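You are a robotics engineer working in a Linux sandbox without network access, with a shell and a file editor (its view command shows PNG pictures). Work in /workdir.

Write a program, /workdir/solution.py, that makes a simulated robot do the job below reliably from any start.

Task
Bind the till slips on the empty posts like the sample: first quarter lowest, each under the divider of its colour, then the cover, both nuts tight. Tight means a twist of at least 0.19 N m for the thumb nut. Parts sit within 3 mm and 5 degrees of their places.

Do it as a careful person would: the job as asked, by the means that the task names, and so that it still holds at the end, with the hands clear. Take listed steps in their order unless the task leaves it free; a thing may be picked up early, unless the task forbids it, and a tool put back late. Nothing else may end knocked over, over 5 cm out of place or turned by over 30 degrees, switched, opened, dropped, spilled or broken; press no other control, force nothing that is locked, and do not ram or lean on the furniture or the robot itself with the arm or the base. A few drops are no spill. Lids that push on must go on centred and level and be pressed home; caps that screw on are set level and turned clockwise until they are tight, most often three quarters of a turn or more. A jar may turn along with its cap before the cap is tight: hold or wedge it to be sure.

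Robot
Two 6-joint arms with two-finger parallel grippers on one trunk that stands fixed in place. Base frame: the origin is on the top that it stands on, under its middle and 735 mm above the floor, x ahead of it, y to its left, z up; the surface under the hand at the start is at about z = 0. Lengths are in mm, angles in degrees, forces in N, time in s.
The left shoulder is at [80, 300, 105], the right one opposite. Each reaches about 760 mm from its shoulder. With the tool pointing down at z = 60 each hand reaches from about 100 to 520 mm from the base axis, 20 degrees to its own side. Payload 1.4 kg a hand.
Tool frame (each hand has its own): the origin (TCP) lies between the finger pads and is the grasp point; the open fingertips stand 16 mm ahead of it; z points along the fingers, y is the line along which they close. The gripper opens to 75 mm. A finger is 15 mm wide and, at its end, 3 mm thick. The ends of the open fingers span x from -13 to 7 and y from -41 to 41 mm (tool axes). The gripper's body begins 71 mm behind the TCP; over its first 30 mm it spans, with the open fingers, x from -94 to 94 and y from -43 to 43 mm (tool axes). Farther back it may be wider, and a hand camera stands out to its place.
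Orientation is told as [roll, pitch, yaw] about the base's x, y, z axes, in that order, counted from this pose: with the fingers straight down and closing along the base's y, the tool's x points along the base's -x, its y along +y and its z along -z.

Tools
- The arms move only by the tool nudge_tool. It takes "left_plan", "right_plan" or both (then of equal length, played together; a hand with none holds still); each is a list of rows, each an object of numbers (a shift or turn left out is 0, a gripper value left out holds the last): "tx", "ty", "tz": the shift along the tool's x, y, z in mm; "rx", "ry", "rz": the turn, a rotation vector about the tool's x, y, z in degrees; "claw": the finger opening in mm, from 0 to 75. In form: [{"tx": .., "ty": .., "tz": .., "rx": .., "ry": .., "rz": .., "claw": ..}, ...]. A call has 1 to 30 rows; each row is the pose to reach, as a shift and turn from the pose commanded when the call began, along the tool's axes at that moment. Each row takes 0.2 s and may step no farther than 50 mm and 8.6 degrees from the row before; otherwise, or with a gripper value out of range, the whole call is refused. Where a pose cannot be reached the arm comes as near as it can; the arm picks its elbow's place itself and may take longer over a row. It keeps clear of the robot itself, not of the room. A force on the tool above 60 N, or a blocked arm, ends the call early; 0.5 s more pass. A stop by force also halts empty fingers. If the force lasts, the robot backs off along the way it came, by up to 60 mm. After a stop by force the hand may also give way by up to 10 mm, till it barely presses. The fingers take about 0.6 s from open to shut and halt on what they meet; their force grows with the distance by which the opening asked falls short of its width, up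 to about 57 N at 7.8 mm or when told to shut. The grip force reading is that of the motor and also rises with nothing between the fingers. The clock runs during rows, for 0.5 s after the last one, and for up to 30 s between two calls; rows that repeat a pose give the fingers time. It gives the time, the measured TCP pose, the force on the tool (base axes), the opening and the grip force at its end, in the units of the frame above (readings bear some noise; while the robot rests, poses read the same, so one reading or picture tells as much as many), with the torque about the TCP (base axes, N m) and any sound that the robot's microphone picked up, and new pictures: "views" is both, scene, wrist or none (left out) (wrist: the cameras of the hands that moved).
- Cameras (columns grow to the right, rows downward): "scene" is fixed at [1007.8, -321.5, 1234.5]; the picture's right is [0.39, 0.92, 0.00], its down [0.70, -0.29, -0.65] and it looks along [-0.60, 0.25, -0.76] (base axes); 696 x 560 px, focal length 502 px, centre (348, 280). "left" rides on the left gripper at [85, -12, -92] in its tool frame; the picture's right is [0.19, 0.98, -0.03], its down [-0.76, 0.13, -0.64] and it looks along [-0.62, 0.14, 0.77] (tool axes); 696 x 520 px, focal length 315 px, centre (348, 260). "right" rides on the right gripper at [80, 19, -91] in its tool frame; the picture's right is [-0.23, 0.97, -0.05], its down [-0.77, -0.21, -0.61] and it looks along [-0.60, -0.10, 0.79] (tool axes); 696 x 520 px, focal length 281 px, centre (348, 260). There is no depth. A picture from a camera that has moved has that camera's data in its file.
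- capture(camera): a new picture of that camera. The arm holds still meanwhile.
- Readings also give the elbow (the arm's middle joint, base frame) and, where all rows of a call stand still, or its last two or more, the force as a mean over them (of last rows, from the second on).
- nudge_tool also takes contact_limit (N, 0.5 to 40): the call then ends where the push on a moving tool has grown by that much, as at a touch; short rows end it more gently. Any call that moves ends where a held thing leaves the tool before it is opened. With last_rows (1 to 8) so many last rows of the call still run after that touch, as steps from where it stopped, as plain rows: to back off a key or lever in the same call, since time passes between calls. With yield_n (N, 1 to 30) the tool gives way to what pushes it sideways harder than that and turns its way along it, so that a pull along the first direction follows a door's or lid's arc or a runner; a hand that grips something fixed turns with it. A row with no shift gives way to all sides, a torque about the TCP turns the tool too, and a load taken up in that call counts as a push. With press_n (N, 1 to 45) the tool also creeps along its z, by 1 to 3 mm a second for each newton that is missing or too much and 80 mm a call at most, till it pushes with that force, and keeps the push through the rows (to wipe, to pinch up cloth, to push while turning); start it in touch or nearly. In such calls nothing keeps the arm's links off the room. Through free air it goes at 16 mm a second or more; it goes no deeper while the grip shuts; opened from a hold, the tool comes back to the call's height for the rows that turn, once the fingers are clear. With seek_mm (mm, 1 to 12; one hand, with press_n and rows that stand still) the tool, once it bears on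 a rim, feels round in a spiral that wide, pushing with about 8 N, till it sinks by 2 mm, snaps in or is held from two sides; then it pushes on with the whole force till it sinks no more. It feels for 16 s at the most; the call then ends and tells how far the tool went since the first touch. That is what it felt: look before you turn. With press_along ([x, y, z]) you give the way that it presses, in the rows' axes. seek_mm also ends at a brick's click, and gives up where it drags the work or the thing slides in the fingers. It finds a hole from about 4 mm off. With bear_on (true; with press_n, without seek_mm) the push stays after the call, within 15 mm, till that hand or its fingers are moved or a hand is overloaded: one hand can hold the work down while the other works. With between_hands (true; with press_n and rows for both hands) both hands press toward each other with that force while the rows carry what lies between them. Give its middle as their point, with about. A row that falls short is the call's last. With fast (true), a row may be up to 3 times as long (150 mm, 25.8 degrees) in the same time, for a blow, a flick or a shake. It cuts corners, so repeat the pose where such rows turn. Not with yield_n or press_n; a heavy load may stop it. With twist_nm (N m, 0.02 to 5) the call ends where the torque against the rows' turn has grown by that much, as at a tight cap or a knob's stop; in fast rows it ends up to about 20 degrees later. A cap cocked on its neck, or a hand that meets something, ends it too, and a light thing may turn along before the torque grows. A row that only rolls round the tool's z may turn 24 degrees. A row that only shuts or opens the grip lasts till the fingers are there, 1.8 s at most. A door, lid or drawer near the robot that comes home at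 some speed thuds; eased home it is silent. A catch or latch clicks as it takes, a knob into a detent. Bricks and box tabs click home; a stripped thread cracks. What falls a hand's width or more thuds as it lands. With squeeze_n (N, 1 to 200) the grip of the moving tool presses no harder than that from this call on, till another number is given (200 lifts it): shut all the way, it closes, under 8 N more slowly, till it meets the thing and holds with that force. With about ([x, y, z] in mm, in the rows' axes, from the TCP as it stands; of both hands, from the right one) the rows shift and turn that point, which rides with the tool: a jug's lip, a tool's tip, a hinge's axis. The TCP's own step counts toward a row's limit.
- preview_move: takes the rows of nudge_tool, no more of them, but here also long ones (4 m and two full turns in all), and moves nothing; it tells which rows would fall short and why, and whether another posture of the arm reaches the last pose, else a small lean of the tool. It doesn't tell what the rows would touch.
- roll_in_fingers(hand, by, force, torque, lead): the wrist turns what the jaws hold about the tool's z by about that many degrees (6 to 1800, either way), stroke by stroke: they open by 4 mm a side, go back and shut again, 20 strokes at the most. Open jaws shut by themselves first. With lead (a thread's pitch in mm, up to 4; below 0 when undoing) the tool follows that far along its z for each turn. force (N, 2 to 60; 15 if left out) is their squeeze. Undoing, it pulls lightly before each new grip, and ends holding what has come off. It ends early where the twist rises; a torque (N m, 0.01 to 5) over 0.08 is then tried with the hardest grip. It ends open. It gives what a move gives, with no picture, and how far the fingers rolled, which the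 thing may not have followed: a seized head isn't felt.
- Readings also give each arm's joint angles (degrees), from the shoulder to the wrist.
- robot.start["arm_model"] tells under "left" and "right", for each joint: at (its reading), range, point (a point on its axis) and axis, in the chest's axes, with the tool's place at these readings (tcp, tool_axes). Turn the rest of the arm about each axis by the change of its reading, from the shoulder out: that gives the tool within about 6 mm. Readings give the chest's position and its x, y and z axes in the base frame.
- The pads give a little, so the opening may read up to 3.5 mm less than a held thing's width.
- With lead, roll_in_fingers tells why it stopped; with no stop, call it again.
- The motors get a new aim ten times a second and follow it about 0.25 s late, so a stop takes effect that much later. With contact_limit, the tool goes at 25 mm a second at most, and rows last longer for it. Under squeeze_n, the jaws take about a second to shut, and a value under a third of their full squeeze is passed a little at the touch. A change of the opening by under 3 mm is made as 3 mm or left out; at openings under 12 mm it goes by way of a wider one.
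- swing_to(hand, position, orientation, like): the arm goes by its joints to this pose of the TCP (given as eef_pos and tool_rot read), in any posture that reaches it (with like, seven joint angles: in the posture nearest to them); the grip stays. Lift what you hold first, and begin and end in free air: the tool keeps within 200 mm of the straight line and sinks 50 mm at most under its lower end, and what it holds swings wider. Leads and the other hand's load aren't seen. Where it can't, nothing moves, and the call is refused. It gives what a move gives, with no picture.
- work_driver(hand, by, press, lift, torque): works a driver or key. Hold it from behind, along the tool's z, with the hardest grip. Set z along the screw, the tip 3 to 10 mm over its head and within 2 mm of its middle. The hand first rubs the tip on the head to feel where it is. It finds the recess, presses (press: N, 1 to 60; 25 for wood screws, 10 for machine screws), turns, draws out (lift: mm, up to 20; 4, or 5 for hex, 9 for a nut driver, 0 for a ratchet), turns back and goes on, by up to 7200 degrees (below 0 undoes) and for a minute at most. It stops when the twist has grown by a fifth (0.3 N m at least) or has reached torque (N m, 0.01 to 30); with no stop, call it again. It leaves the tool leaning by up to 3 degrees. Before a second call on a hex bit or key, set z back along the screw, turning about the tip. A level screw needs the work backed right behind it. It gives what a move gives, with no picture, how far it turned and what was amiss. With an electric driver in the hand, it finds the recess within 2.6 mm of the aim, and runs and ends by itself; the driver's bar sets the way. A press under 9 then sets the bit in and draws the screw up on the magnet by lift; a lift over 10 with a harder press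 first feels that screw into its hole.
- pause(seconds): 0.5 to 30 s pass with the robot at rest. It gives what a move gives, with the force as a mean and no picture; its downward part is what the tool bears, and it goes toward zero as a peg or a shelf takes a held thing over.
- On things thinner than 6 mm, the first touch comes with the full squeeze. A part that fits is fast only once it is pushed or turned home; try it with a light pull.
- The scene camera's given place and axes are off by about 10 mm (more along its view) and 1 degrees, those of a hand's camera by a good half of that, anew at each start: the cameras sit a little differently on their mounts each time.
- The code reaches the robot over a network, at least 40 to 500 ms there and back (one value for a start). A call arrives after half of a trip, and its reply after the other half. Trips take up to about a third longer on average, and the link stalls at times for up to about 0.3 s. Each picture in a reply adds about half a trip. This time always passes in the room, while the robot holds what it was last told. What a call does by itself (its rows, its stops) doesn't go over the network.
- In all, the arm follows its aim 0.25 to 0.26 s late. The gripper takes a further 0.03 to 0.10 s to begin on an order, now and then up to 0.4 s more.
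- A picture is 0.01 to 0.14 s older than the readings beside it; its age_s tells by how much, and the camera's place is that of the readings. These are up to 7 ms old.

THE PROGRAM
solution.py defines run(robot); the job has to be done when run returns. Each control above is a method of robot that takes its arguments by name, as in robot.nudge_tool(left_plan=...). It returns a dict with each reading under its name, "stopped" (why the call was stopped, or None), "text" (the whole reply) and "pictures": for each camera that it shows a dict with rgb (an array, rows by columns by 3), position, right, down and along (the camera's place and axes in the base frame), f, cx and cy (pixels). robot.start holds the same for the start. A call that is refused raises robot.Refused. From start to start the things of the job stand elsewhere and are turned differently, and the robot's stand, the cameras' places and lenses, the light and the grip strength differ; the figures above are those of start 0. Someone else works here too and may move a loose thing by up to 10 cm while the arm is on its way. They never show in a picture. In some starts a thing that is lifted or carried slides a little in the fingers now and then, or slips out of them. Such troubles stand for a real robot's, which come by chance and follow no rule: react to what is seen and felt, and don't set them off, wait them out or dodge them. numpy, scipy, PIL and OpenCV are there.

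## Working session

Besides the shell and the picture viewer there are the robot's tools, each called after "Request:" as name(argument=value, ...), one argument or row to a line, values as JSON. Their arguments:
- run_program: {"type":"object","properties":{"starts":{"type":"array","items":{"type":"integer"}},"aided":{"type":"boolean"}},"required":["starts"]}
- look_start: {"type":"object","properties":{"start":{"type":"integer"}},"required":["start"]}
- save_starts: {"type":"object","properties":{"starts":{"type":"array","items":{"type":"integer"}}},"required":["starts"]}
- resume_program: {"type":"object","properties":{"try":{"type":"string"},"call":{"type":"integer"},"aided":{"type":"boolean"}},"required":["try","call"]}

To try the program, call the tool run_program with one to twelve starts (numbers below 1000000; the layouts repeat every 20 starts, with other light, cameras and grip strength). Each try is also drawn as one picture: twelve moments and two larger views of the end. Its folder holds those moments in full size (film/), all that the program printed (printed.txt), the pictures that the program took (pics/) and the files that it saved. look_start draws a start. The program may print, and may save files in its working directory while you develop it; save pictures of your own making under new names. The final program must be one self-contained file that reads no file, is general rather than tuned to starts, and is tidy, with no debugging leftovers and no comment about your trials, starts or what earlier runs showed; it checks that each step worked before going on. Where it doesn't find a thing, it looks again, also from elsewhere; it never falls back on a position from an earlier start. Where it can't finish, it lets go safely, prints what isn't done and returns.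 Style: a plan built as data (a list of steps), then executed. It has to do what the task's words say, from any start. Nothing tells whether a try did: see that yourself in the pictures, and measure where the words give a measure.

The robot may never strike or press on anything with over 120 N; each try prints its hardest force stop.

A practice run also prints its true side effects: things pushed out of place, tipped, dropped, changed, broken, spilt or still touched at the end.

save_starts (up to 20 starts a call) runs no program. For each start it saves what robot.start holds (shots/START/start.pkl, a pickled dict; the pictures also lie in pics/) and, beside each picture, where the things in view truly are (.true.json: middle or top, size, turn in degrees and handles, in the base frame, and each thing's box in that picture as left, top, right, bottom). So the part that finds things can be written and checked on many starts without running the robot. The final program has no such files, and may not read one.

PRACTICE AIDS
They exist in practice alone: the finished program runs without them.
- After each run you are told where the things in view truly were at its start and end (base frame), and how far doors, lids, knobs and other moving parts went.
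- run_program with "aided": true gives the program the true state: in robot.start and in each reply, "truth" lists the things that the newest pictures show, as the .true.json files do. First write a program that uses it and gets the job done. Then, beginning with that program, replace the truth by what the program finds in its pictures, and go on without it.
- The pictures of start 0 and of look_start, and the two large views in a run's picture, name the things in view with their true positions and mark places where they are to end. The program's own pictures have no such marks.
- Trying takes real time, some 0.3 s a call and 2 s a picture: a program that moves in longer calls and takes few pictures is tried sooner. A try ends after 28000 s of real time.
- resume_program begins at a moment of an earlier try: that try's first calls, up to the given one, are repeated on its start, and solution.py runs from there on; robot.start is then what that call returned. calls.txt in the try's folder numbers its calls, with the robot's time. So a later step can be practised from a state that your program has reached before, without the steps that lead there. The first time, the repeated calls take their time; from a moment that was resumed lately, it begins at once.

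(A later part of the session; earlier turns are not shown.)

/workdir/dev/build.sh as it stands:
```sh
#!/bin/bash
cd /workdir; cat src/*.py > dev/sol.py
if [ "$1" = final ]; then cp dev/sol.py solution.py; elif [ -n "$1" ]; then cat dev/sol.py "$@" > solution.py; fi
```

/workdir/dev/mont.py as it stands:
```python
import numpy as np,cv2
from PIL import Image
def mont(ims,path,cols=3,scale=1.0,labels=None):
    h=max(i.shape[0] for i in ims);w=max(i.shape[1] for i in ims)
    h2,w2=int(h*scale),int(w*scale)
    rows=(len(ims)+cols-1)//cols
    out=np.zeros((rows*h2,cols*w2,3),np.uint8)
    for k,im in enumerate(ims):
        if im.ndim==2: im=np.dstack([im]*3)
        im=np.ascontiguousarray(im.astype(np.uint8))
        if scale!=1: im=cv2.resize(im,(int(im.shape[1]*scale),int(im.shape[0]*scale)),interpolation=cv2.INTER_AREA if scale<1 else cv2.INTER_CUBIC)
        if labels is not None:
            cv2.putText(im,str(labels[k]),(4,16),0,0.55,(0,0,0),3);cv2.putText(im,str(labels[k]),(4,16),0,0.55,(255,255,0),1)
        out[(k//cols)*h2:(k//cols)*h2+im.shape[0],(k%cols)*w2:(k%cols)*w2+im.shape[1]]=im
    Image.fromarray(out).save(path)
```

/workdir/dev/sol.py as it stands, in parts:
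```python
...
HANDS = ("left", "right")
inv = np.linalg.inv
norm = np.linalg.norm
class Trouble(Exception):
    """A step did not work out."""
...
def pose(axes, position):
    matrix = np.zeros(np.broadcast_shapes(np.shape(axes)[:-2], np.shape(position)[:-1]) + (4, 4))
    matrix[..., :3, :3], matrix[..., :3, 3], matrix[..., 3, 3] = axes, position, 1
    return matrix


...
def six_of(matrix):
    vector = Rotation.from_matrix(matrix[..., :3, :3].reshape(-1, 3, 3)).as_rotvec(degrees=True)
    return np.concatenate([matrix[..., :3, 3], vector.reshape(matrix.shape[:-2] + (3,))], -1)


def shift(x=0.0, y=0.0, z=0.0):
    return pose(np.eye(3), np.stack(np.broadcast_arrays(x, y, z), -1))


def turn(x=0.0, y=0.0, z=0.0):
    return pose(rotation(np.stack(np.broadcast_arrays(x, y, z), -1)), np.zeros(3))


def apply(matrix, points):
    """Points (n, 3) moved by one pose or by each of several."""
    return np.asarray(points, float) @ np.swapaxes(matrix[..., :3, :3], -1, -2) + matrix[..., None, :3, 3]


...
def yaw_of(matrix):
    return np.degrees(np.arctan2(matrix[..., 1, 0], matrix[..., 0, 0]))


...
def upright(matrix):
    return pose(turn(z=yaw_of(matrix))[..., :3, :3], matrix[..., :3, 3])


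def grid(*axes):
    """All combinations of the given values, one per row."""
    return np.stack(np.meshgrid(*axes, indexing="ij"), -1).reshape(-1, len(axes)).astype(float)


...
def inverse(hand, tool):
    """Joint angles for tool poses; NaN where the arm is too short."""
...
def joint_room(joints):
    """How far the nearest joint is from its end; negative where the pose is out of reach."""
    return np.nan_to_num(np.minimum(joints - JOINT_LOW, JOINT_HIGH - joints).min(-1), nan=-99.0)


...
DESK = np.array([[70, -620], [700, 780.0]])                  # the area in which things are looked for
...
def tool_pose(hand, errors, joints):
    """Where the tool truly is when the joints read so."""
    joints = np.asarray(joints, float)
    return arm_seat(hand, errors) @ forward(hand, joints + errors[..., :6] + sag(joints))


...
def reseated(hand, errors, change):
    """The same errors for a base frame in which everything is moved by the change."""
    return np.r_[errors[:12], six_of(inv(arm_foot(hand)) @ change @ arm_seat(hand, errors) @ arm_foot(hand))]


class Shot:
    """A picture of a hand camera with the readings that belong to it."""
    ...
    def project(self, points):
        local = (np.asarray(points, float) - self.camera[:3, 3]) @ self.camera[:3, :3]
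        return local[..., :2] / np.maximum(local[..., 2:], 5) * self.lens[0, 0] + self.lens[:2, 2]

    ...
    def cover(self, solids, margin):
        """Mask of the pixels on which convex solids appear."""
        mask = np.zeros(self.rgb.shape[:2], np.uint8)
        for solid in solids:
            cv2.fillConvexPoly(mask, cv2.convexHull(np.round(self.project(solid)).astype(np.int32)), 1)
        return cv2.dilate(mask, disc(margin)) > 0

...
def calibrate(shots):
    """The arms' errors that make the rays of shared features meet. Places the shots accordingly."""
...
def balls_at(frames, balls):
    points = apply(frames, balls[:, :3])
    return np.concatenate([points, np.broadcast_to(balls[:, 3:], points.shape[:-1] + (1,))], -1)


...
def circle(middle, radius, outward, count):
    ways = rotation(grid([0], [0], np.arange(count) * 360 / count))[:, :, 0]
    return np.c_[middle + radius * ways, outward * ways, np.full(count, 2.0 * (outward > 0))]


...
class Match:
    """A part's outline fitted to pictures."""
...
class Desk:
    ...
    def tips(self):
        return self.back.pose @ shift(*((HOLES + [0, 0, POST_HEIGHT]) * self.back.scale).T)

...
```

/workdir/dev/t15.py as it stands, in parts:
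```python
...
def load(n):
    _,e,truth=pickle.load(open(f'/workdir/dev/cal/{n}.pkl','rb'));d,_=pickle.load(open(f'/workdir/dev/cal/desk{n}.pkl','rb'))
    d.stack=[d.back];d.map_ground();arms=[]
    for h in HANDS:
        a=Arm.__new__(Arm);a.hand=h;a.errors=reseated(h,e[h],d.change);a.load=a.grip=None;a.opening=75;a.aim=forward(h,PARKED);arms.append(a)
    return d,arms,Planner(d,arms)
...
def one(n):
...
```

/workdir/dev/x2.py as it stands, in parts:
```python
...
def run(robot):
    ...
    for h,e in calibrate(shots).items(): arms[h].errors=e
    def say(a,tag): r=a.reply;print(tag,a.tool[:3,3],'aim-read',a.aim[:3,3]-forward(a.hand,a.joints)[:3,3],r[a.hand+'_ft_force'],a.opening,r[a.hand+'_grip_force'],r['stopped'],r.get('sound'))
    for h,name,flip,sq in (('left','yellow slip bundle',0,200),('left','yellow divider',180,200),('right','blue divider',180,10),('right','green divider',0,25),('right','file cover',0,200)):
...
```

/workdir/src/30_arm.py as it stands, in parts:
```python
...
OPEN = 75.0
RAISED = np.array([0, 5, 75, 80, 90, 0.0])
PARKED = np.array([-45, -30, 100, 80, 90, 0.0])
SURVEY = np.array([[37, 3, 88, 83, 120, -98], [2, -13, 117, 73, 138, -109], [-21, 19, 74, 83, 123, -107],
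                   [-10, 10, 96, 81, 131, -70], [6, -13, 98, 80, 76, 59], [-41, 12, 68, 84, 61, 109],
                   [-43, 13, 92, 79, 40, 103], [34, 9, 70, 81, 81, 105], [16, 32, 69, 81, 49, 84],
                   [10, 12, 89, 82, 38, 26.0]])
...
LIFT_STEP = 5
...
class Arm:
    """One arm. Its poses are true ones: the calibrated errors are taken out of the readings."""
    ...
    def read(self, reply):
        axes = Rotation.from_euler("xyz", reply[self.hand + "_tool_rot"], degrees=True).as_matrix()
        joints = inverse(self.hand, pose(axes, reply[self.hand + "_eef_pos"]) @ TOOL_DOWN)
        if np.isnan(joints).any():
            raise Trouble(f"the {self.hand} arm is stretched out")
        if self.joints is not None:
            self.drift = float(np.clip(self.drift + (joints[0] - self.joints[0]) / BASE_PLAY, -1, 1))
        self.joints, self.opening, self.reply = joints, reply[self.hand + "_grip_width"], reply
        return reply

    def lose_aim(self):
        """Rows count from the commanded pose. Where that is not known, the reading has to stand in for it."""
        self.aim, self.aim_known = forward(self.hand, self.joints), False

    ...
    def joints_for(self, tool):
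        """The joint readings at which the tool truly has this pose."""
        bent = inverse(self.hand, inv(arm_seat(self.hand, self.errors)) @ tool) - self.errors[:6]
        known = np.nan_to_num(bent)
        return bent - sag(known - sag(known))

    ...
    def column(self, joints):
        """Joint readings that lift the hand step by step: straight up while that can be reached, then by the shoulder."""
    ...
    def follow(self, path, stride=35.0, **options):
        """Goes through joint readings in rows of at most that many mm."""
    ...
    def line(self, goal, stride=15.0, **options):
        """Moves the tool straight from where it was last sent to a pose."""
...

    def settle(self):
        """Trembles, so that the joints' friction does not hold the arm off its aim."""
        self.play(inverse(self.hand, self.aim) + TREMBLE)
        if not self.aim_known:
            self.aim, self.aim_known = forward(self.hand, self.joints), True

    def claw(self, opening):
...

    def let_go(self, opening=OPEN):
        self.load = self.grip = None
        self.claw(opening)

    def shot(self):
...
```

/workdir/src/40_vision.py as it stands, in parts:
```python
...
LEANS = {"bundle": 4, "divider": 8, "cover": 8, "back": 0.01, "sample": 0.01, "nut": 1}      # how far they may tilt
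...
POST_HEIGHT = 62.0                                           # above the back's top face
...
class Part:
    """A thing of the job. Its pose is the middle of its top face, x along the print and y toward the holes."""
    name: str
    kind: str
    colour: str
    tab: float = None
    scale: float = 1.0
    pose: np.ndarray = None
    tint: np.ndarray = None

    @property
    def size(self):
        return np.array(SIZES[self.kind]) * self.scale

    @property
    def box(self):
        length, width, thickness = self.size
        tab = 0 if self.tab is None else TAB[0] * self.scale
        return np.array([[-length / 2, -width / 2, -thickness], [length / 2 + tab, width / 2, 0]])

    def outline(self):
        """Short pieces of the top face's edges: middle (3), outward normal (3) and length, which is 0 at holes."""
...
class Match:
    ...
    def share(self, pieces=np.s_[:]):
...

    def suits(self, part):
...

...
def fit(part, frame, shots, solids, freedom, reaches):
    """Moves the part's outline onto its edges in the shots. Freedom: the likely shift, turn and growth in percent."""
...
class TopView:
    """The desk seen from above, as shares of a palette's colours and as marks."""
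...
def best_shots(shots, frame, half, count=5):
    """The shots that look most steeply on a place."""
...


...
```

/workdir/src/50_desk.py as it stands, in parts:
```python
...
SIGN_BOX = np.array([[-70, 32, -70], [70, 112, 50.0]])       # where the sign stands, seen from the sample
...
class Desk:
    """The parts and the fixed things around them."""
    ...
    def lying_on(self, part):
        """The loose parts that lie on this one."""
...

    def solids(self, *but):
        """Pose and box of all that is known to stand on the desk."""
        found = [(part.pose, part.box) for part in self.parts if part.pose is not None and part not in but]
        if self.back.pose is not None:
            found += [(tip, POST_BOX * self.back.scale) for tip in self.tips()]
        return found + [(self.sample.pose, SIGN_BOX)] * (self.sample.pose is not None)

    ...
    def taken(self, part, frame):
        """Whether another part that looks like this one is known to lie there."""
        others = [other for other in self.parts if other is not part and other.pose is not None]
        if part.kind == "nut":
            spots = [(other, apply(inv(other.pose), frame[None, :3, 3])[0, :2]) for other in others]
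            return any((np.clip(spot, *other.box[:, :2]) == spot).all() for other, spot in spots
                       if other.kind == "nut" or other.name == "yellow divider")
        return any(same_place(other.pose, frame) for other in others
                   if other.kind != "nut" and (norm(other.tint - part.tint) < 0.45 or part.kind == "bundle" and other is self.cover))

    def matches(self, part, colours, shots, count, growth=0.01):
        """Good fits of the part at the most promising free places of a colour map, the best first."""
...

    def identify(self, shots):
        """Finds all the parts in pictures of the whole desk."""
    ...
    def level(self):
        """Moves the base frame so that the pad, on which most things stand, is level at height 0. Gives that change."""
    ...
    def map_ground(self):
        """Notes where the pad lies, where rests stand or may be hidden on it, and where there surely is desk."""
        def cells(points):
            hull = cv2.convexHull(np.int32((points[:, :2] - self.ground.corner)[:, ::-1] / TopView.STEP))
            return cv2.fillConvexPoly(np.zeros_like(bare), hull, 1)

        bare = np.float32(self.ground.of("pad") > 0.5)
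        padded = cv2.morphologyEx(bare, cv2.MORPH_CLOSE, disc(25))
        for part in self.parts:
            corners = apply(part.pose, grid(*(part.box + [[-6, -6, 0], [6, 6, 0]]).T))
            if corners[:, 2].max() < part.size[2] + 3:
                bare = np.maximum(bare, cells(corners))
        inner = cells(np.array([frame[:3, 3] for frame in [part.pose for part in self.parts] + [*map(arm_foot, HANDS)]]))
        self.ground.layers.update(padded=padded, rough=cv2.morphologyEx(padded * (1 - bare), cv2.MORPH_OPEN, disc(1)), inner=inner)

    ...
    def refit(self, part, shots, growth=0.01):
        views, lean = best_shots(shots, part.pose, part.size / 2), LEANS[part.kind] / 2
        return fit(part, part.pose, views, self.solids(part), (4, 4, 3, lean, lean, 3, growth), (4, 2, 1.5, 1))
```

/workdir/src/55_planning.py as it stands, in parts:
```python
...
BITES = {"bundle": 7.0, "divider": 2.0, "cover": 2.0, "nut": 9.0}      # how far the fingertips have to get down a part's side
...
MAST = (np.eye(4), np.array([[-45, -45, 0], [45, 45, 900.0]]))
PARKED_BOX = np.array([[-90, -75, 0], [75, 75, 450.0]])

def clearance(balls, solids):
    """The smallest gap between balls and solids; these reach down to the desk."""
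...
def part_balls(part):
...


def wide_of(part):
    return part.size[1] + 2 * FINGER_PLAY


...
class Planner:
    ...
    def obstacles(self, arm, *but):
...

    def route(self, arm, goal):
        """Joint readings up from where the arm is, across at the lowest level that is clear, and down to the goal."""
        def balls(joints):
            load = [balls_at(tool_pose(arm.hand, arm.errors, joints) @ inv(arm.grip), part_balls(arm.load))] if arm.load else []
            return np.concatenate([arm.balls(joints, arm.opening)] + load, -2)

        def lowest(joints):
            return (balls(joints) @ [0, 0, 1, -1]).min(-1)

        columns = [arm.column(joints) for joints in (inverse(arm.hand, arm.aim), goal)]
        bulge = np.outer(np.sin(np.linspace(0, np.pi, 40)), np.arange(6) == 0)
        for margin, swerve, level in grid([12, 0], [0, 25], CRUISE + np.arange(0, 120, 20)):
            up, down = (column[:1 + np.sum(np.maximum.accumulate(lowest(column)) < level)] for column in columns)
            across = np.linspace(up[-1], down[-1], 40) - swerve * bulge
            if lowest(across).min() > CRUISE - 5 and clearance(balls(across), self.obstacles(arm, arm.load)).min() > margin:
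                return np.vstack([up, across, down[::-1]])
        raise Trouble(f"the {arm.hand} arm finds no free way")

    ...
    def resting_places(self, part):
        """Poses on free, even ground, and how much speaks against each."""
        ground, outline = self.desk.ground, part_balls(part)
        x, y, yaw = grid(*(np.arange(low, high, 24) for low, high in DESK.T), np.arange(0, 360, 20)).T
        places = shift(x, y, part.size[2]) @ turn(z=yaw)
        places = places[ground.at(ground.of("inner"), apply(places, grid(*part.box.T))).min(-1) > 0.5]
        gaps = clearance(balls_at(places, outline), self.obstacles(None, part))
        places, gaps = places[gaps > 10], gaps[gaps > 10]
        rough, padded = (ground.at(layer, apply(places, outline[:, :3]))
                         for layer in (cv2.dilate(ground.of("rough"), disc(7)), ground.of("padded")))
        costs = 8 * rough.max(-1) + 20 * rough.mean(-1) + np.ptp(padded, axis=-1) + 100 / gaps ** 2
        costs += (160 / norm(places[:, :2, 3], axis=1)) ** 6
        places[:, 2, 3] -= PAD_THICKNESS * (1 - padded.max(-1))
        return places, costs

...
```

```bash
cd /workdir && python - <<'E'
p='/workdir/src/55_planning.py';s=open(p).read()
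s=s.replace("PARKED_BOX = np.array([[-90, -75, 0], [75, 75, 450.0]])","PARKED_BOX = np.array([[-90, -112, 0], [50, 112, 450.0]])    # a parked arm with its base plate")
s=s.replace("np.arange(low, high, 24) for low, high in DESK.T), np.arange(0, 360, 20)","np.arange(low, high, 18) for low, high in DESK.T), np.arange(0, 360, 15)")
open(p,'w').write(s)
p='/workdir/src/50_desk.py';s=open(p).read()
s=s.replace('''        padded = cv2.morphologyEx(bare,''','''        bare[:22] = 0                                        # the arms' base plates are as dark as the pad
        padded = cv2.morphologyEx(bare,''')
s+='''
    def recognises(self, part, match):
        """Whether a fit is this part for sure: it has sides and ends, and no other pale plate suits its tint better."""
        pieces, pale = part.outline(), self.bundles + self.dividers[3:]
        sides = np.abs(pieces[:, 4]) > 0.7
        rivals = [norm(match.tint - other.tint) for other in pale if other is not part] if part in pale else [9]
        return (all(match.found[group].sum() > 2 and match.share(group) > 0.4 for group in (sides, ~sides))
                and (part.kind == "nut" or match.suits(part)) and norm(match.tint - part.tint) < 2 * min(rivals))

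    def confirm(self, part, shots):
        """Corrects the part's pose from close pictures. Tells whether it is still about where it was."""
        lean = LEANS[part.kind] / 4 if part not in self.stack else 0.01
        match = fit(part, part.pose, shots, self.solids(part), (5, 5, 1.5, lean, lean, 4, 0.01), (6, 4, 3, 2, 1.5, 1))
        note("confirm", part, match, shots, self)   #DEV
        if self.recognises(part, match):
            self.move(part, match.pose)
        return self.recognises(part, match)

    def find_again(self, part, shots):
        """Searches pictures for a part that has moved. Tells whether it was found."""
        height = part.pose[2, 3] if part in self.stack else 9
        colours = TopView(shots, self.palette, DESK, height, [(self.sample.pose, box) for box in (self.sample.box, SIGN_BOX)])
        found = [match for match in self.matches(part, colours, shots, 12 if part.kind == "nut" else 4) if self.recognises(part, match)]
        if found:
            note("found", part, found[0], shots, self)   #DEV
            self.move(part, found[0].pose)
        return bool(found)

    def move(self, part, frame):
        """Notes a part's new pose; what is on the posts moves as one."""
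        if part not in self.stack:
            part.pose = frame
            return
        change = upright(frame) @ inv(part.pose)
        for plate in self.stack:
            plate.pose = change @ plate.pose

'''
s=s.replace("(4, 2, 1.5, 1))\n\n\n","(4, 2, 1.5, 1))\n\n")
s=s.replace('''        found = [(part.pose, part.box) for part in self.parts if part.pose is not None and part not in but]
''','''        found = [(part.pose, part.box) for part in self.parts if part.pose is not None and part not in but and not part.held]
''')
s=s.replace('''        others = [other for other in self.parts if other is not part and other.pose is not None]
''','''        others = [other for other in self.parts if other is not part and other.pose is not None and not other.held
                  and not (part in self.stack and other in self.stack)]
''')
open(p,'w').write(s)
p='/workdir/src/40_vision.py';s=open(p).read()
s=s.replace('''    tint: np.ndarray = None

    @property
    def size''','''    tint: np.ndarray = None
    held: bool = False

    @property
    def size''')
open(p,'w').write(s)
p='/workdir/src/30_arm.py';s=open(p).read()
s=s.replace('''        self.joints, self.opening, self.reply = joints, reply[self.hand + "_grip_width"], reply
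''','''        self.joints, self.opening, self.reply = joints, reply[self.hand + "_grip_width"], reply
        if self.load:
            self.load.pose = self.tool @ inv(self.grip)
''')
s=s.replace('''    def let_go(self, opening=OPEN):
        self.load = self.grip = None
        self.claw(opening)
''','''    def take(self, part):
        self.claw(0)
        if not -6 < self.opening - part.size[1] < 2.5:
            raise Trouble(f"the fingers did not close on the {part.name}")
        self.load, self.grip, part.held = part, inv(part.pose) @ self.tool, True

    def let_go(self, opening=OPEN):
        if self.load:
            self.load.held = False
        self.load = self.grip = None
        self.claw(opening)
''')
s=s.replace('''    def settle(self):''','''    def rise(self, height):
        return self.follow(self.column(inverse(self.hand, self.aim))[:int(height / LIFT_STEP) + 1], 12)

    def lower(self, goal, stride=5.0, push=4.0):
        """Goes down to a pose and pushes a little where it falls short. Gives how far above it the tool stays."""
        stopped, beyond = self.line(goal, stride, contact_limit=14), 0.0
        while not stopped and beyond < push and (self.tool - goal)[2, 3] > 0.7:
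            beyond = min(beyond + (self.tool - goal)[2, 3], push)
            stopped = self.line(shift(z=-beyond) @ goal, 1.0)
        return (self.tool - goal)[2, 3]

    def settle(self):''')
open(p,'w').write(s)
E
cat > src/60_job.py <<'E'

# ---------------------------------------------------------------- the job

TRIES = 5
PECKS = np.array([[0, 0], [0, 0], [1, 0], [-1, 0], [0, 1], [0, -1.0]])      # where a hole is felt for, round the aim


class Job:
    def __init__(self, robot):
        self.robot, self.arms, self.desk = robot, [Arm(robot, hand) for hand in HANDS], Desk()
        self.planner, self.views = Planner(self.desk, self.arms), []

    # ------------------------------------------------------------ moving and looking

    def travel(self, arm, goal):
        """Takes an arm to joint readings, with the other one out of the way."""
        for mover in sorted(self.arms, key=lambda other: other is arm):
            target = goal if mover is arm else PARKED
            if joint_room(target) < 0:
                raise Trouble(f"the {mover.hand} arm does not reach there")
            if np.abs(mover.joints - target).max() > 1.5 and mover.follow(self.planner.route(mover, target), 25):
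                raise Trouble(f"the {mover.hand} arm was stopped on its way")

    def hover(self, arm, tool, height):
        joints = arm.joints_for(tool)
        if joint_room(joints) < 0:
            raise Trouble(f"the {arm.hand} arm does not reach there")
        self.travel(arm, arm.column(joints)[round(height / LIFT_STEP)])

    def look(self, arm):
        """Takes a picture. What the hand holds is measured in it and then masked."""
        shot, part = arm.shot(), arm.load
        shot.neutral = self.desk.neutral[arm.hand]
        if part:
            freedom = (3, 2, 0.5, 2, 2, 0.01, 0.01) if part.kind == "nut" else (8, 3, 4, 5, 8, 4, 0.01)
            match = fit(part, part.pose, [shot], [], freedom, (5, 3, 2, 1.5, 1) if part.kind == "nut" else (10, 7, 5, 3, 2, 1.5, 1))
            note("held", part, match, [shot], self.desk)   #DEV
            if not self.desk.recognises(part, match):
                raise Trouble(f"the {part.name} is not seen in the hand")
            arm.grip, part.pose = inv(match.pose) @ shot.tool, match.pose
            shot.clear &= ~shot.cover([apply(part.pose, grid(*part.box.T))], 5)
        return shot

    def survey(self):
        """Photographs the desk from all sides, calibrates the arms on these pictures and finds the parts."""
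        for arm in self.arms:
            arm.settle()
            arm.follow([arm.joints, RAISED, PARKED])
        for arm in self.arms:
            for joints in SURVEY:
                arm.follow([arm.joints, joints])
                self.views.append((arm, joints, arm.shot()))
            arm.follow([arm.joints, PARKED])
        shots = [shot for _, _, shot in self.views]
        errors = calibrate(shots)
        self.desk.identify(shots)
        change = self.desk.level()
        self.desk.map_ground()
        for arm in self.arms:
            arm.errors = reseated(arm.hand, errors[arm.hand], change)

    def search(self, part):
        """Looks for a part round its last known place, and then all over the desk."""
        near, shots = best_shots([shot for _, _, shot in self.views], part.pose, (110, 110), 6), []
        for wanted in (True, False):
            for arm, joints, old in self.views:
                if (old in near) == wanted:
                    self.travel(arm, joints)
                    shots.append(self.look(arm))
            if self.desk.find_again(part, shots):
                return
        raise Trouble(f"the {part.name} is nowhere to be seen")

    # ------------------------------------------------------------ taking and putting down

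    def pick(self, part, goals, aside=False):
        """Makes sure of where the part lies, grips it and lifts it. Gives the arm that holds it."""
        for _ in range(TRIES):
            for other in self.desk.lying_on(part):
                self.put_down(self.pick(other, goals, aside=True), goals)
            leg, expected = self.planner.leg(part, goals(part), aside), part.pose
            arm = leg.arm
            note("leg", part, leg)   #DEV
            self.hover(arm, part.pose @ leg.grip, 40)
            arm.claw(wide_of(part))
            if not self.desk.confirm(part, [self.look(arm)]):
                self.search(part)
            elif norm((part.pose - expected)[:3, 3]) < 6:
                break
        else:
            raise Trouble(f"the {part.name} is not where it seems to be")
        tool, extra = part.pose @ leg.grip, 3.0 * (part.size[2] < 6)
        arm.follow(arm.column(arm.joints_for(tool))[8:2:-1], 10)
        arm.settle()
        short = arm.lower(shift(z=-extra) @ tool)
        note("down", part, arm, short, tool)   #DEV
        if short > extra + 0.75 * BITES[part.kind]:
            raise Trouble(f"the fingers do not get down beside the {part.name}")
        arm.take(part)
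        arm.rise(40)
        self.look(arm)
        return arm

    def put_down(self, arm, goals):
        """Lays the held part on the resting place from which it is best taken to its goal."""
        part = arm.load
        place = self.planner.leg(part, goals(part), aside=True).place
        self.hover(arm, place @ arm.grip, 20)
        short = arm.lower(place @ arm.grip, push=3.0)
        note("put", part, arm, short, place @ arm.grip)   #DEV
        arm.let_go(wide_of(part))
        part.pose = shift(z=(place - part.pose)[2, 3]) @ upright(part.pose)
        arm.rise(40)

    def fetch(self, part, goals):
        """Gets the part into a grip in which it can be set on its goal, changing hands where needed."""
        for _ in range(TRIES):
            arm = self.pick(part, goals)
            if self.planner.leg(part, goals(part)).last:
                return arm
            self.put_down(arm, goals)
        raise Trouble(f"no hand gets the {part.name} to the posts")

    # ------------------------------------------------------------ the posts

    def sight_file(self, arm, goal):
        """Holds the part beside the posts, so that one picture shows both it and the file."""
        top = self.desk.stack[-1]
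        for _ in range(3):
            beside = self.desk.back.pose @ shift(y=-50) @ goal @ arm.grip
            self.hover(arm, beside, POST_HEIGHT * top.scale - goal[2, 3] + arm.load.size[2] + 15)
            if self.desk.confirm(top, [self.look(arm)]):
                return
            self.search(top)
        raise Trouble("the file is not where it seems to be")

    def find_posts(self, arm, goal, depth):
        """Lowers the held part on the tips till they have entered it that far. The goal counts from the back."""
        part = arm.load
        touching = shift(z=POST_HEIGHT * part.scale + part.size[2] - goal[2, 3]) @ goal
        for spread in (1.0, 1.5, 2.2):
            self.sight_file(arm, goal)
            tool, errors = self.desk.back.pose @ touching @ arm.grip, [np.zeros(2)]
            self.hover(arm, tool, 15)
            for peck in spread * PECKS:
                aim = shift(*(peck - np.mean(errors, 0))) @ tool
                arm.line(shift(z=5) @ aim, 4)
                arm.settle()
                errors.append((arm.tool - aim)[:2, 3])
                over = six_of(inv(tool) @ arm.tool)   #DEV
                short = arm.lower(shift(z=-depth) @ aim, 1.2, push=0.0)
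                note("peck", part, arm, short, tool, over)   #DEV
                if short < depth - 2.5:
                    return aim @ inv(arm.grip) @ inv(touching) @ goal
            arm.rise(20)
        raise Trouble(f"the {part.name} does not go on the posts")

    def bind(self, part):
        """Threads a plate on the posts and takes it down to the others."""
        arm = self.fetch(part, lambda plate: self.desk.seat(plate)[None])
        seat = self.find_posts(arm, inv(self.desk.back.pose) @ self.desk.seat(part), 7.0)
        short = arm.lower(shift(z=1) @ seat @ arm.grip, 3.0, push=2.0)
        note("seat", part, arm, short, seat @ arm.grip)   #DEV
        arm.let_go(wide_of(part))
        arm.rise(50)
        part.pose = self.desk.seat(part)
        self.desk.stack.append(part)
        if not self.desk.confirm(part, [self.look(arm)]):
            raise Trouble(f"the {part.name} does not lie on the file")

E
cat > dev/x0.py <<'E'

import pickle,os,hashlib,time,traceback,copy
np.set_printoptions(precision=1,suppress=True,linewidth=200,floatmode='fixed')
LOG=[]
def sh(s): return dict(s.__dict__,rgb=cv2.imencode('.png',s.rgb)[1],clear=np.packbits(s.clear))
def note(tag,part,x,*a):
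    if isinstance(x,Match):
        sides=np.abs(part.outline()[:,4])>.7;d=a[1]
        print(f"{len(LOG):3d} {tag} {part.name}",six_of(inv(part.pose)@x.pose),f"sh {x.share(sides):.2f} {x.share(~sides):.2f} n {x.seen.sum():.0f} dt {norm(x.tint-part.tint):.2f}",'' if d.recognises(part,x) else 'NO')
        LOG.append(0);pickle.dump(dict(tag=tag,part=dict(part.__dict__),match=x.__dict__,shots=[sh(s) for s in a[0]],parts=[dict(p.__dict__) for p in d.parts],stack=[p.name for p in d.stack],palette=d.palette),open(f'n{len(LOG)-1:03d}.pkl','wb'))
    elif isinstance(x,Leg): print(f"    leg {part.name} {x.arm.hand} off {apply(x.grip,[[0,0,16]])[0,0]:.0f} lean {np.degrees(np.arcsin(x.grip[2,0])):.0f} roll {np.degrees(np.arcsin(x.grip[2,1])):.0f} last {x.last} cost {x.cost:.1f} t={x.arm.reply['time_s']}")
    else: print(f"    {tag} short {a[0]:.1f} at",six_of(inv(a[1])@x.tool)[:3],*[v[:3] for v in a[2:]],'F',x.reply[x.hand+'_ft_force'])
def setup(robot):
    job=Job(robot);d=job.desk
    f='/workdir/dev/cal/j'+hashlib.md5(repr([robot.start[h+'_eef_pos'] for h in HANDS]).encode()).hexdigest()[:8]+'.pkl'
    if os.path.exists(f):
        for a in job.arms: a.settle();a.follow([a.joints,RAISED,PARKED])
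        restore(job,f)
    else: job.survey();save(job,f)
    return job
def save(job,f):
    d=job.desk;pickle.dump(([{k:v for k,v in a.__dict__.items() if k in('errors','mount','aim','aim_known')} for a in job.arms],[p.__dict__ for p in d.parts],d.palette,d.neutral,d.ground.__dict__,[p.name for p in d.stack],[(a.hand,q,s.__dict__) for a,q,s in job.views]),open(f,'wb'))
def restore(job,f):
    d=job.desk;arms,parts,d.palette,d.neutral,g,st,views=pickle.load(open(f,'rb'))
    for p,v in zip(d.parts+job.arms,parts+arms): p.__dict__.update(v)
    d.ground=TopView.__new__(TopView);d.ground.__dict__=g;d.stack=[p for n in st for p in d.parts if p.name==n]
    for h,q,v in views: s=Shot.__new__(Shot);s.__dict__=v;job.views.append((job.arms[HANDS.index(h)],q,s))
E
cat > dev/x4.py <<'E'
def run(robot):
    job=setup(robot);d=job.desk
    for p in [x for pair in zip(d.bundles,d.dividers) for x in pair]+[d.cover]: job.bind(p)
    job.travel(job.arms[0],PARKED);save(job,'state.pkl')
E
dev/build.sh dev/x0.py dev/x4.py; python dev/t15.py 106
```

```text
106 | gD* L17/0 | yB R0/-7(28) L17/0 | yD L | gB L17/-7(22) L | gD L | bB L L | bD L | pB L | pD L | cC L0/-14 L | fN L | sN L t=5
```

Request:
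run_program(
  starts=[0],
  aided=true,
)

```text
start 0: the program crashed; ended at 395 s after 180 calls; force stops 0; side effects: slips wad3 is still touched; picture: runs/013_start0/film.png
truly, at the start (base frame, mm): file back middle [389.0, 240.0, 37.0], turned 66.0 degrees; yellow slip bundle middle [533.0, 350.0, 8.0], turned -16.0 degrees; yellow divider middle [211.0, -45.0, 11.0], turned 21.0 degrees; green slip bundle middle [502.0, 574.0, 8.0], turned 136.0 degrees; green divider middle [441.0, -28.0, 18.0], turned 64.0 degrees; blue slip bundle middle [489.0, 463.0, 8.0], turned 162.0 degrees; blue divider middle [239.0, 67.0, 13.0], turned -9.0 degrees; pink slip bundle middle [470.0, 111.0, 8.0], turned -83.0 degrees; pink divider middle [278.0, -128.0, 13.0], turned -156.0 degrees; file cover middle [451.0, -53.0, 15.0], turned -172.0 degrees; thumb nut middle [572.0, 263.0, 6.0], turned 41.0 degrees; thumb nut middle [543.0, 234.0, 10.0], turned 136.0 degrees; black desk pad middle [389.0, 202.0, 2.0], turned 86.0 degrees; finished slip file middle [357.0, 464.0, 39.0], turned 83.0 degrees; sample sign middle [286.0, 474.0, 59.0], turned 86.0 degrees; wooden rest middle [448.0, -95.0, 8.0], turned 86.0 degrees
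truly, at the end (base frame, mm): file back middle [389.0, 240.0, 37.0], turned 66.0 degrees; yellow slip bundle middle [388.0, 240.0, 14.0], turned 66.0 degrees; yellow divider middle [392.0, 245.0, 20.0], turned 66.0 degrees; green slip bundle middle [389.0, 240.0, 26.0], turned 66.0 degrees; green divider middle [392.0, 246.0, 32.0], turned 66.0 degrees; blue slip bundle middle [404.0, 47.0, 158.0], turned -114.0 degrees; blue divider middle [238.0, 67.0, 13.0], turned -9.0 degrees; pink slip bundle middle [470.0, 111.0, 8.0], turned -83.0 degrees; pink divider middle [279.0, -128.0, 13.0], turned -156.0 degrees; file cover middle [449.0, -52.0, 15.0], turned -171.0 degrees; thumb nut middle [572.0, 263.0, 6.0], turned 41.0 degrees; thumb nut middle [543.0, 234.0, 10.0], turned 136.0 degrees; black desk pad middle [389.0, 202.0, 2.0], turned 86.0 degrees; wooden rest middle [289.0, -40.0, 8.0], turned 86.0 degrees; wooden rest middle [448.0, -95.0, 8.0], turned 86.0 degrees; finished slip file middle [357.0, 464.0, 39.0], turned 83.0 degrees
dt 0.08 
 29 held blue bundle [-0.0  0.4 -0.4  0.0 -0.1 -0.1] sh 0.97 0.92 n 57 dt 0.03 
 30 found green divider [-0.9 -0.6 -0.1  0.0 -0.2 -0.1] sh 0.96 1.00 n 69 dt 0.02 
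 31 held blue bundle [ 0.4 -0.1 -0.2  0.5  0.1 -0.1] sh 1.00 0.96 n 57 dt 0.05 
 32 confirm green divider [-0.8 -0.3 -0.0 -0.0 -0.0  0.0] sh 1.00 0.50 n 15 dt 0.06 NO
 33 held blue bundle [ 0.3  0.2 -0.1 -0.1 -0.2  0.1] sh 0.97 1.00 n 57 dt 0.04 
 34 held blue bundle [ 0.1 -0.1 -0.3 -0.0 -0.1  0.1] sh 0.88 0.92 n 57 dt 0.05 
 35 held blue bundle [ 0.7  0.0 -0.2  0.6  0.1 -0.0] sh 1.00 0.96 n 56 dt 0.02 
 36 held blue bundle [-0.3  0.1 -0.4 -0.5 -0.2 -0.0] sh 1.00 1.00 n 57 dt 0.03 
 37 held blue bundle [-0.1  0.0 -0.5 -0.5 -0.2  0.1] sh 0.94 0.92 n 57 dt 0.07 
 38 held blue bundle [ 0.0  0.3 -0.3 -0.0 -0.1 -0.0] sh 0.97 0.88 n 57 dt 0.03 
 39 found green divider [-1.3 -0.8 -2.3  0.3  0.4 -0.1] sh 0.93 1.00 n 61 dt 0.02 
 40 held blue bundle [ 0.3 -0.1  0.1  0.6  0.1 -0.0] sh 1.00 0.92 n 57 dt 0.05 
 41 confirm green divider [0.2 1.1 1.3 0.0 0.0 0.1] sh 1.00 0.50 n 16 dt 0.02 NO
 42 held blue bundle [ 0.1 -0.3 -0.3 -0.1 -0.2  0.0] sh 0.97 1.00 n 57 dt 0.05 
 43 held blue bundle [ 0.4  0.1 -0.5 -0.1 -0.0  0.0] sh 0.91 0.88 n 57 dt 0.04 
 44 held blue bundle [ 0.8 -0.1  0.3  0.6  0.1  0.0] sh 1.00 0.88 n 56 dt 0.02 
 45 held blue bundle [-0.1  0.3 -0.4 -0.6 -0.1 -0.0] sh 1.00 1.00 n 57 dt 0.03 
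 46 held blue bundle [-0.1  0.1 -0.6 -0.4 -0.2  0.1] sh 0.91 0.88 n 57 dt 0.07 
 47 held blue bundle [ 0.3  0.1 -0.3 -0.1 -0.0 -0.1] sh 0.97 0.88 n 57 dt 0.03 
 48 found green divider [ 0.3  0.2  0.1 -0.1  0.3  0.0] sh 0.97 1.00 n 45 dt 0.03 
Traceback (most recent call last):
  File "solution.py", line 1349, in run
    for p in [x for pair in zip(d.bundles,d.dividers) for x in pair]+[d.cover]: job.bind(p)
                                                                                ~~~~~~~~^^^
  File "solution.py", line 1310, in bind
    seat = self.find_posts(arm, inv(self.desk.back.pose) @ self.desk.seat(part), 7.0)
  File "solution.py", line 1291, in find_posts
    self.sight_file(arm, goal)
    ~~~~~~~~~~~~~~~^^^^^^^^^^^
  File "solution.py", line 1284, in sight_file
    raise Trouble("the file is not where it seems to be")
<run_path>.Trouble: the file is not where it seems to be
```

```bash
cd /workdir && head -42 runs/013_start0/printed.txt | cut -c1-130; cat > dev/vn.py <<'E'
import pickle,sys,glob
sys.path.insert(0,'/workdir/dev')
import sol
from sol import *
from mont import mont
sol.note=lambda *a:None
np.set_printoptions(precision=1,suppress=True,linewidth=200,floatmode='fixed')
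def load(f):
    r=pickle.load(open(f,'rb'));d=Desk();d.palette=r['palette']
    for p,v in zip(d.parts,r['parts']): p.__dict__.update(v)
    d.stack=[p for n in r['stack'] for p in d.parts if p.name==n];S=[]
    for v in r['shots']:
        s=Shot.__new__(Shot);s.__dict__=dict(v);s.rgb=cv2.imdecode(v['rgb'],1);s.clear=np.unpackbits(v['clear'])[:s.rgb[...,0].size].reshape(s.rgb.shape[:2])>0;S.append(s)
    return r['tag'],[p for p in d.parts if p.name==r['part']['name']][0],Match(**r['match']),S,d
def draw(p,m,s):
    im=s.rgb.copy();im[~s.clear]=im[~s.clear]*.6+(0,0,70)
    for x,f,n in zip(s.project(apply(m.pose,p.outline()[:,:3]*p.scale)),m.found,m.seen):
        if n: cv2.circle(im,tuple(map(int,np.round(x))),2,(0,255,0) if f>n/2 else (255,0,0),-1)
    return im
if __name__=='__main__':
    ims=[];L=[]
    for a in sys.argv[1:]:
        if not a.isdigit(): run=sorted(glob.glob(f'/workdir/runs/*{a}'))[-1];continue
        t,p,m,S,d=load(f'{run}/n{int(a):03d}.pkl');ims.append(draw(p,m,S[-1]));L.append(f'{run[-8:]} {a} {t} {p.name}')
    mont(ims,'/workdir/v/a.png',2 if len(ims)<5 else 3,.9 if len(ims)<5 else .65,L)
E
python dev/vn.py _start0 3 8 13 18 23 19
```

```text
    leg yellow bundle left off 0 lean -7 roll 0 last True cost 1.1 t=54.6
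  0 confirm yellow bundle [ 1.5  0.6  0.8 -0.0 -0.0  0.0] sh 1.00 1.00 n 64 dt 0.03 
    down short 0.3 at [ 0.1  1.0 -0.3] F [4.0, 0.4, 0.2]
  1 held yellow bundle [ 0.7  1.3  0.1  0.1 -0.1  0.2] sh 0.91 0.83 n 56 dt 0.01 
  2 held yellow bundle [-0.2 -0.3 -0.3  0.1 -0.0 -0.0] sh 1.00 1.00 n 56 dt 0.04 
  3 confirm back [ 1.0 -0.2  0.4  0.0 -0.0 -0.1] sh 1.00 1.00 n 19 dt 0.06 
    peck short 0.3 at [0.4 0.2 6.7] [-0.4  0.6 -2.3] F [0.4, 1.0, 0.6]
    seat short -0.3 at [-1.0 -0.0 -0.6] F [0.0, -0.5, 0.7]
  4 confirm yellow bundle [ 0.6 -0.1  0.5  0.0 -0.0  0.1] sh 1.00 1.00 n 38 dt 0.01 
    leg yellow divider left off 0 lean 0 roll 0 last True cost 0.7 t=159.5
  5 confirm yellow divider [ 0.2  0.2 -0.2 -0.1 -0.0 -0.0] sh 1.00 1.00 n 65 dt 0.13 
    down short -0.1 at [-1.3 -0.2  3.2] F [0.4, -0.2, 0.7]
  6 held yellow divider [ 0.6 -0.5  0.6  0.1  0.1  0.1] sh 1.00 1.00 n 57 dt 0.19 
  7 held yellow divider [-0.3 -0.0  0.1 -0.1  0.2 -0.0] sh 0.94 0.96 n 57 dt 0.09 
  8 confirm yellow bundle [-0.6 -0.0 -0.0  0.0 -0.0 -0.0] sh 1.00 1.00 n 20 dt 0.01 
    peck short 2.5 at [-0.1 -0.2  4.5] [ 0.2 -0.0 -4.2] F [0.0, -0.7, 0.1]
    seat short 3.2 at [-0.6 -0.6 -4.2] F [0.4, -0.6, 2.2]
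  9 confirm yellow divider [0.2 0.0 0.1 0.0 0.0 0.4] sh 0.90 0.83 n 41 dt 0.06 
    leg green bundle left off 0 lean 7 roll 0 last True cost 1.2 t=198.9
 10 confirm green bundle [ 0.7 -0.7  0.5  0.3 -0.1  0.1] sh 1.00 1.00 n 64 dt 0.03 
    down short -0.2 at [ 0.1 -0.4  0.2] F [4.5, 5.1, 1.9]
 11 held green bundle [-0.7 -0.6  0.2 -0.6  0.0 -0.2] sh 0.97 0.92 n 55 dt 0.05 
 12 held green bundle [-0.2 -0.1 -0.1  0.0 -0.1  0.0] sh 0.97 1.00 n 55 dt 0.03 
 13 confirm yellow divider [-1.3 -0.1 -0.2 -0.0 -0.0 -0.3] sh 1.00 1.00 n 17 dt 0.03 
    peck short 1.5 at [-1.7 -0.5  5.3] [-0.0  1.0 -2.8] F [-0.6, -0.1, 0.4]
    seat short -1.0 at [-1.2  0.1 -0.1] F [-0.8, 0.3, 0.6]
 14 confirm green bundle [0.6 0.5 0.3 0.0 0.0 0.1] sh 1.00 1.00 n 40 dt 0.02 
    leg green divider left off 0 lean 7 roll 0 last True cost 5.6 t=236.1
 15 confirm green divider [-0.7  0.1 -0.2 -0.3 -0.2 -0.1] sh 0.95 0.95 n 64 dt 0.09 
    down short 2.3 at [-1.6 -0.1  0.5] F [-8.8, 5.1, 0.1]
 16 held green divider [-0.3 -1.6 -0.4 -0.0  0.0  0.1] sh 1.00 1.00 n 56 dt 0.10 
 17 held green divider [-0.0  0.0 -0.2 -0.0  0.1  0.1] sh 0.94 0.95 n 56 dt 0.12 
 18 confirm green bundle [ 1.1 -0.9  0.5  0.0  0.0  0.1] sh 1.00 1.00 n 16 dt 0.01 
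    peck short 2.0 at [-0.6 -0.0  5.0] [ 0.9  0.3 -5.0] F [0.3, 0.5, 0.6]
    seat short -0.6 at [-0.2  0.1 -0.4] F [0.5, 0.0, 0.6]
 19 confirm green divider [ 0.2  0.9 -1.1 -0.0 -0.0 -0.1] sh 1.00 1.00 n 40 dt 0.11 
    leg blue bundle left off 0 lean 0 roll 0 last True cost 0.6 t=273.8
 20 confirm blue bundle [-1.2 -1.1  0.4  0.4  0.0 -0.0] sh 1.00 1.00 n 64 dt 0.01 
    down short -0.1 at [-0.5 -0.8  0.1] F [8.1, 2.3, 1.1]
 21 held blue bundle [-1.0  0.3  0.9 -0.1  0.1 -0.1] sh 1.00 1.00 n 56 dt 0.01 
 22 held blue bundle [ 0.1 -0.1 -0.4  0.0  0.0  0.0] sh 1.00 0.88 n 56 dt 0.06 
 23 confirm green divider [-1.9 -0.8  0.2  0.0 -0.0 -0.1] sh 0.92 1.00 n 14 dt 0.03 NO
```

View /workdir/v/a.png

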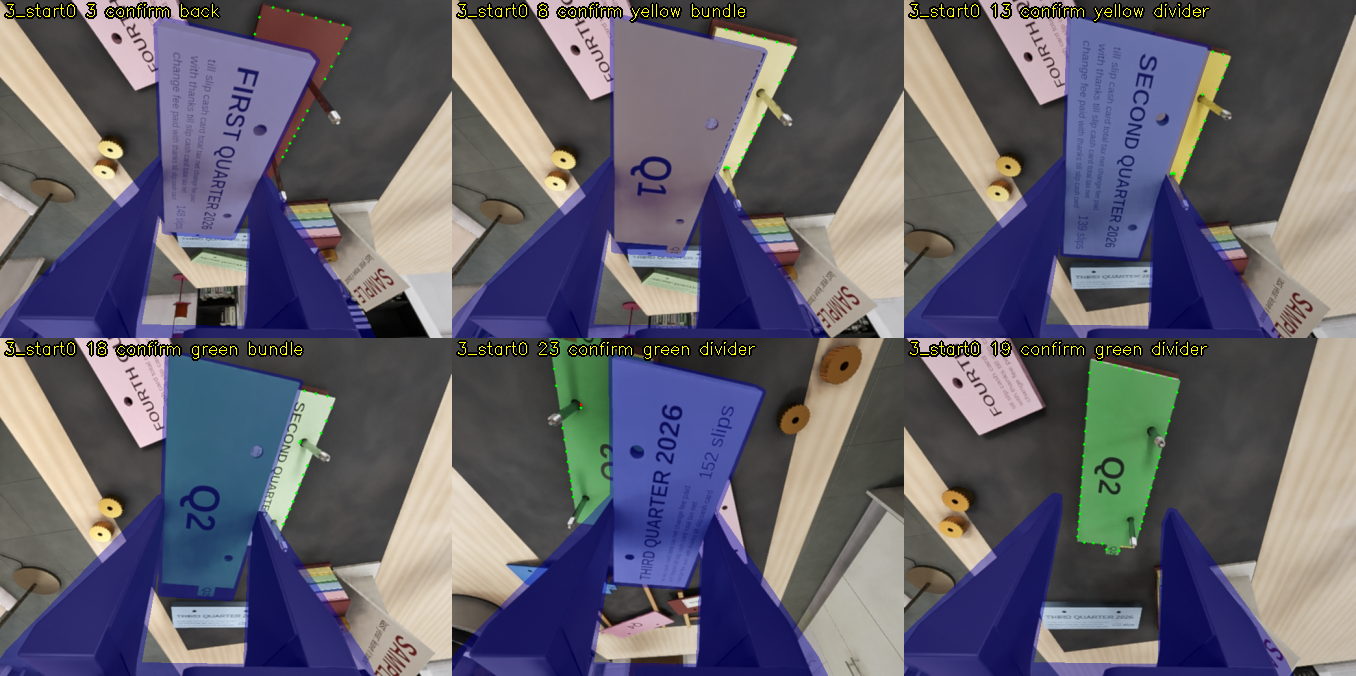

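```bash
cd /workdir && python - <<'E'
p='/workdir/src/55_planning.py';s=open(p).read()
s=s.replace('''        def balls(joints):
            load = [balls_at(tool_pose(arm.hand, arm.errors, joints) @ inv(arm.grip), part_balls(arm.load))] if arm.load else []
            return np.concatenate([arm.balls(joints, arm.opening)] + load, -2)

        def lowest(joints):
            return (balls(joints) @ [0, 0, 1, -1]).min(-1)
''','''        def lowest(joints):
            return (laden_balls(arm, joints) @ [0, 0, 1, -1]).min(-1)
''')
s=s.replace("clearance(balls(across), self.obstacles(arm, arm.load)).min() > margin","self.gaps(arm, across).min() > margin")
s=s.replace('''    def route(self, arm, goal):''','''    def gaps(self, arm, joints):
        return clearance(laden_balls(arm, joints), self.obstacles(arm))

    def viewpoints(self, arm, tools):
        """For those of the tool poses that can be reached: joint readings above them, just clear of the posts."""
        for joints in arm.joints_for(tools):
            if joint_room(joints) > 1:
                column = arm.column(joints)
                heights = (laden_balls(arm, column) @ [0, 0, 1, -1]).min(-1)
                yield from column[(heights > self.desk.tips()[0, 2, 3]) & (self.gaps(arm, column) > 8)][:1]

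    def route(self, arm, goal):''')
s=s.replace('''def wide_of(part):''','''def laden_balls(arm, joints):
    load = [balls_at(tool_pose(arm.hand, arm.errors, joints) @ inv(arm.grip), part_balls(arm.load))] if arm.load else []
    return np.concatenate([arm.balls(joints, arm.opening)] + load, -2)


def wide_of(part):''')
open(p,'w').write(s)
p='/workdir/src/60_job.py';s=open(p).read()
s=s.replace('''        top = self.desk.stack[-1]
        for _ in range(3):
            beside = self.desk.back.pose @ shift(y=-50) @ goal @ arm.grip
            self.hover(arm, beside, POST_HEIGHT * top.scale - goal[2, 3] + arm.load.size[2] + 15)
            if self.desk.confirm(top, [self.look(arm)]):
''','''        top, (ahead, aside) = self.desk.stack[-1], (-20, 40) if arm.load.kind == "nut" else (20, 72)
        for _ in range(3):
            tool = self.desk.back.pose @ goal @ arm.grip
            tools = shift(*apply(turn(z=yaw_of(tool)), grid([ahead], [-aside, aside], [-goal[2, 3]])).T) @ tool
            shots = [self.look_from(arm, joints) for joints in self.planner.viewpoints(arm, tools)]
            if self.desk.confirm(top, shots):
''')
s=s.replace('''                if (old in near) == wanted:
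                    self.travel(arm, joints)
                    shots.append(self.look(arm))
''','''                if (old in near) == wanted:
                    shots.append(self.look_from(arm, joints))
''')
s=s.replace('''    def survey(self):''','''    def look_from(self, arm, joints):
        self.travel(arm, joints)
        return self.look(arm)

    def survey(self):''')
open(p,'w').write(s)
E
sed -i 's/ims.append(draw(p,m,S\[-1\]));L.append(f.{run\[-8:\]} {a} {t} {p.name}.)/ims+=[draw(p,m,s) for s in S[-2:]];L+=[f"{run[-8:]} {a} {t} {p.name}"]*len(S[-2:])/' dev/vn.py
dev/build.sh dev/x0.py dev/x4.py
```

```text
(no output)
```

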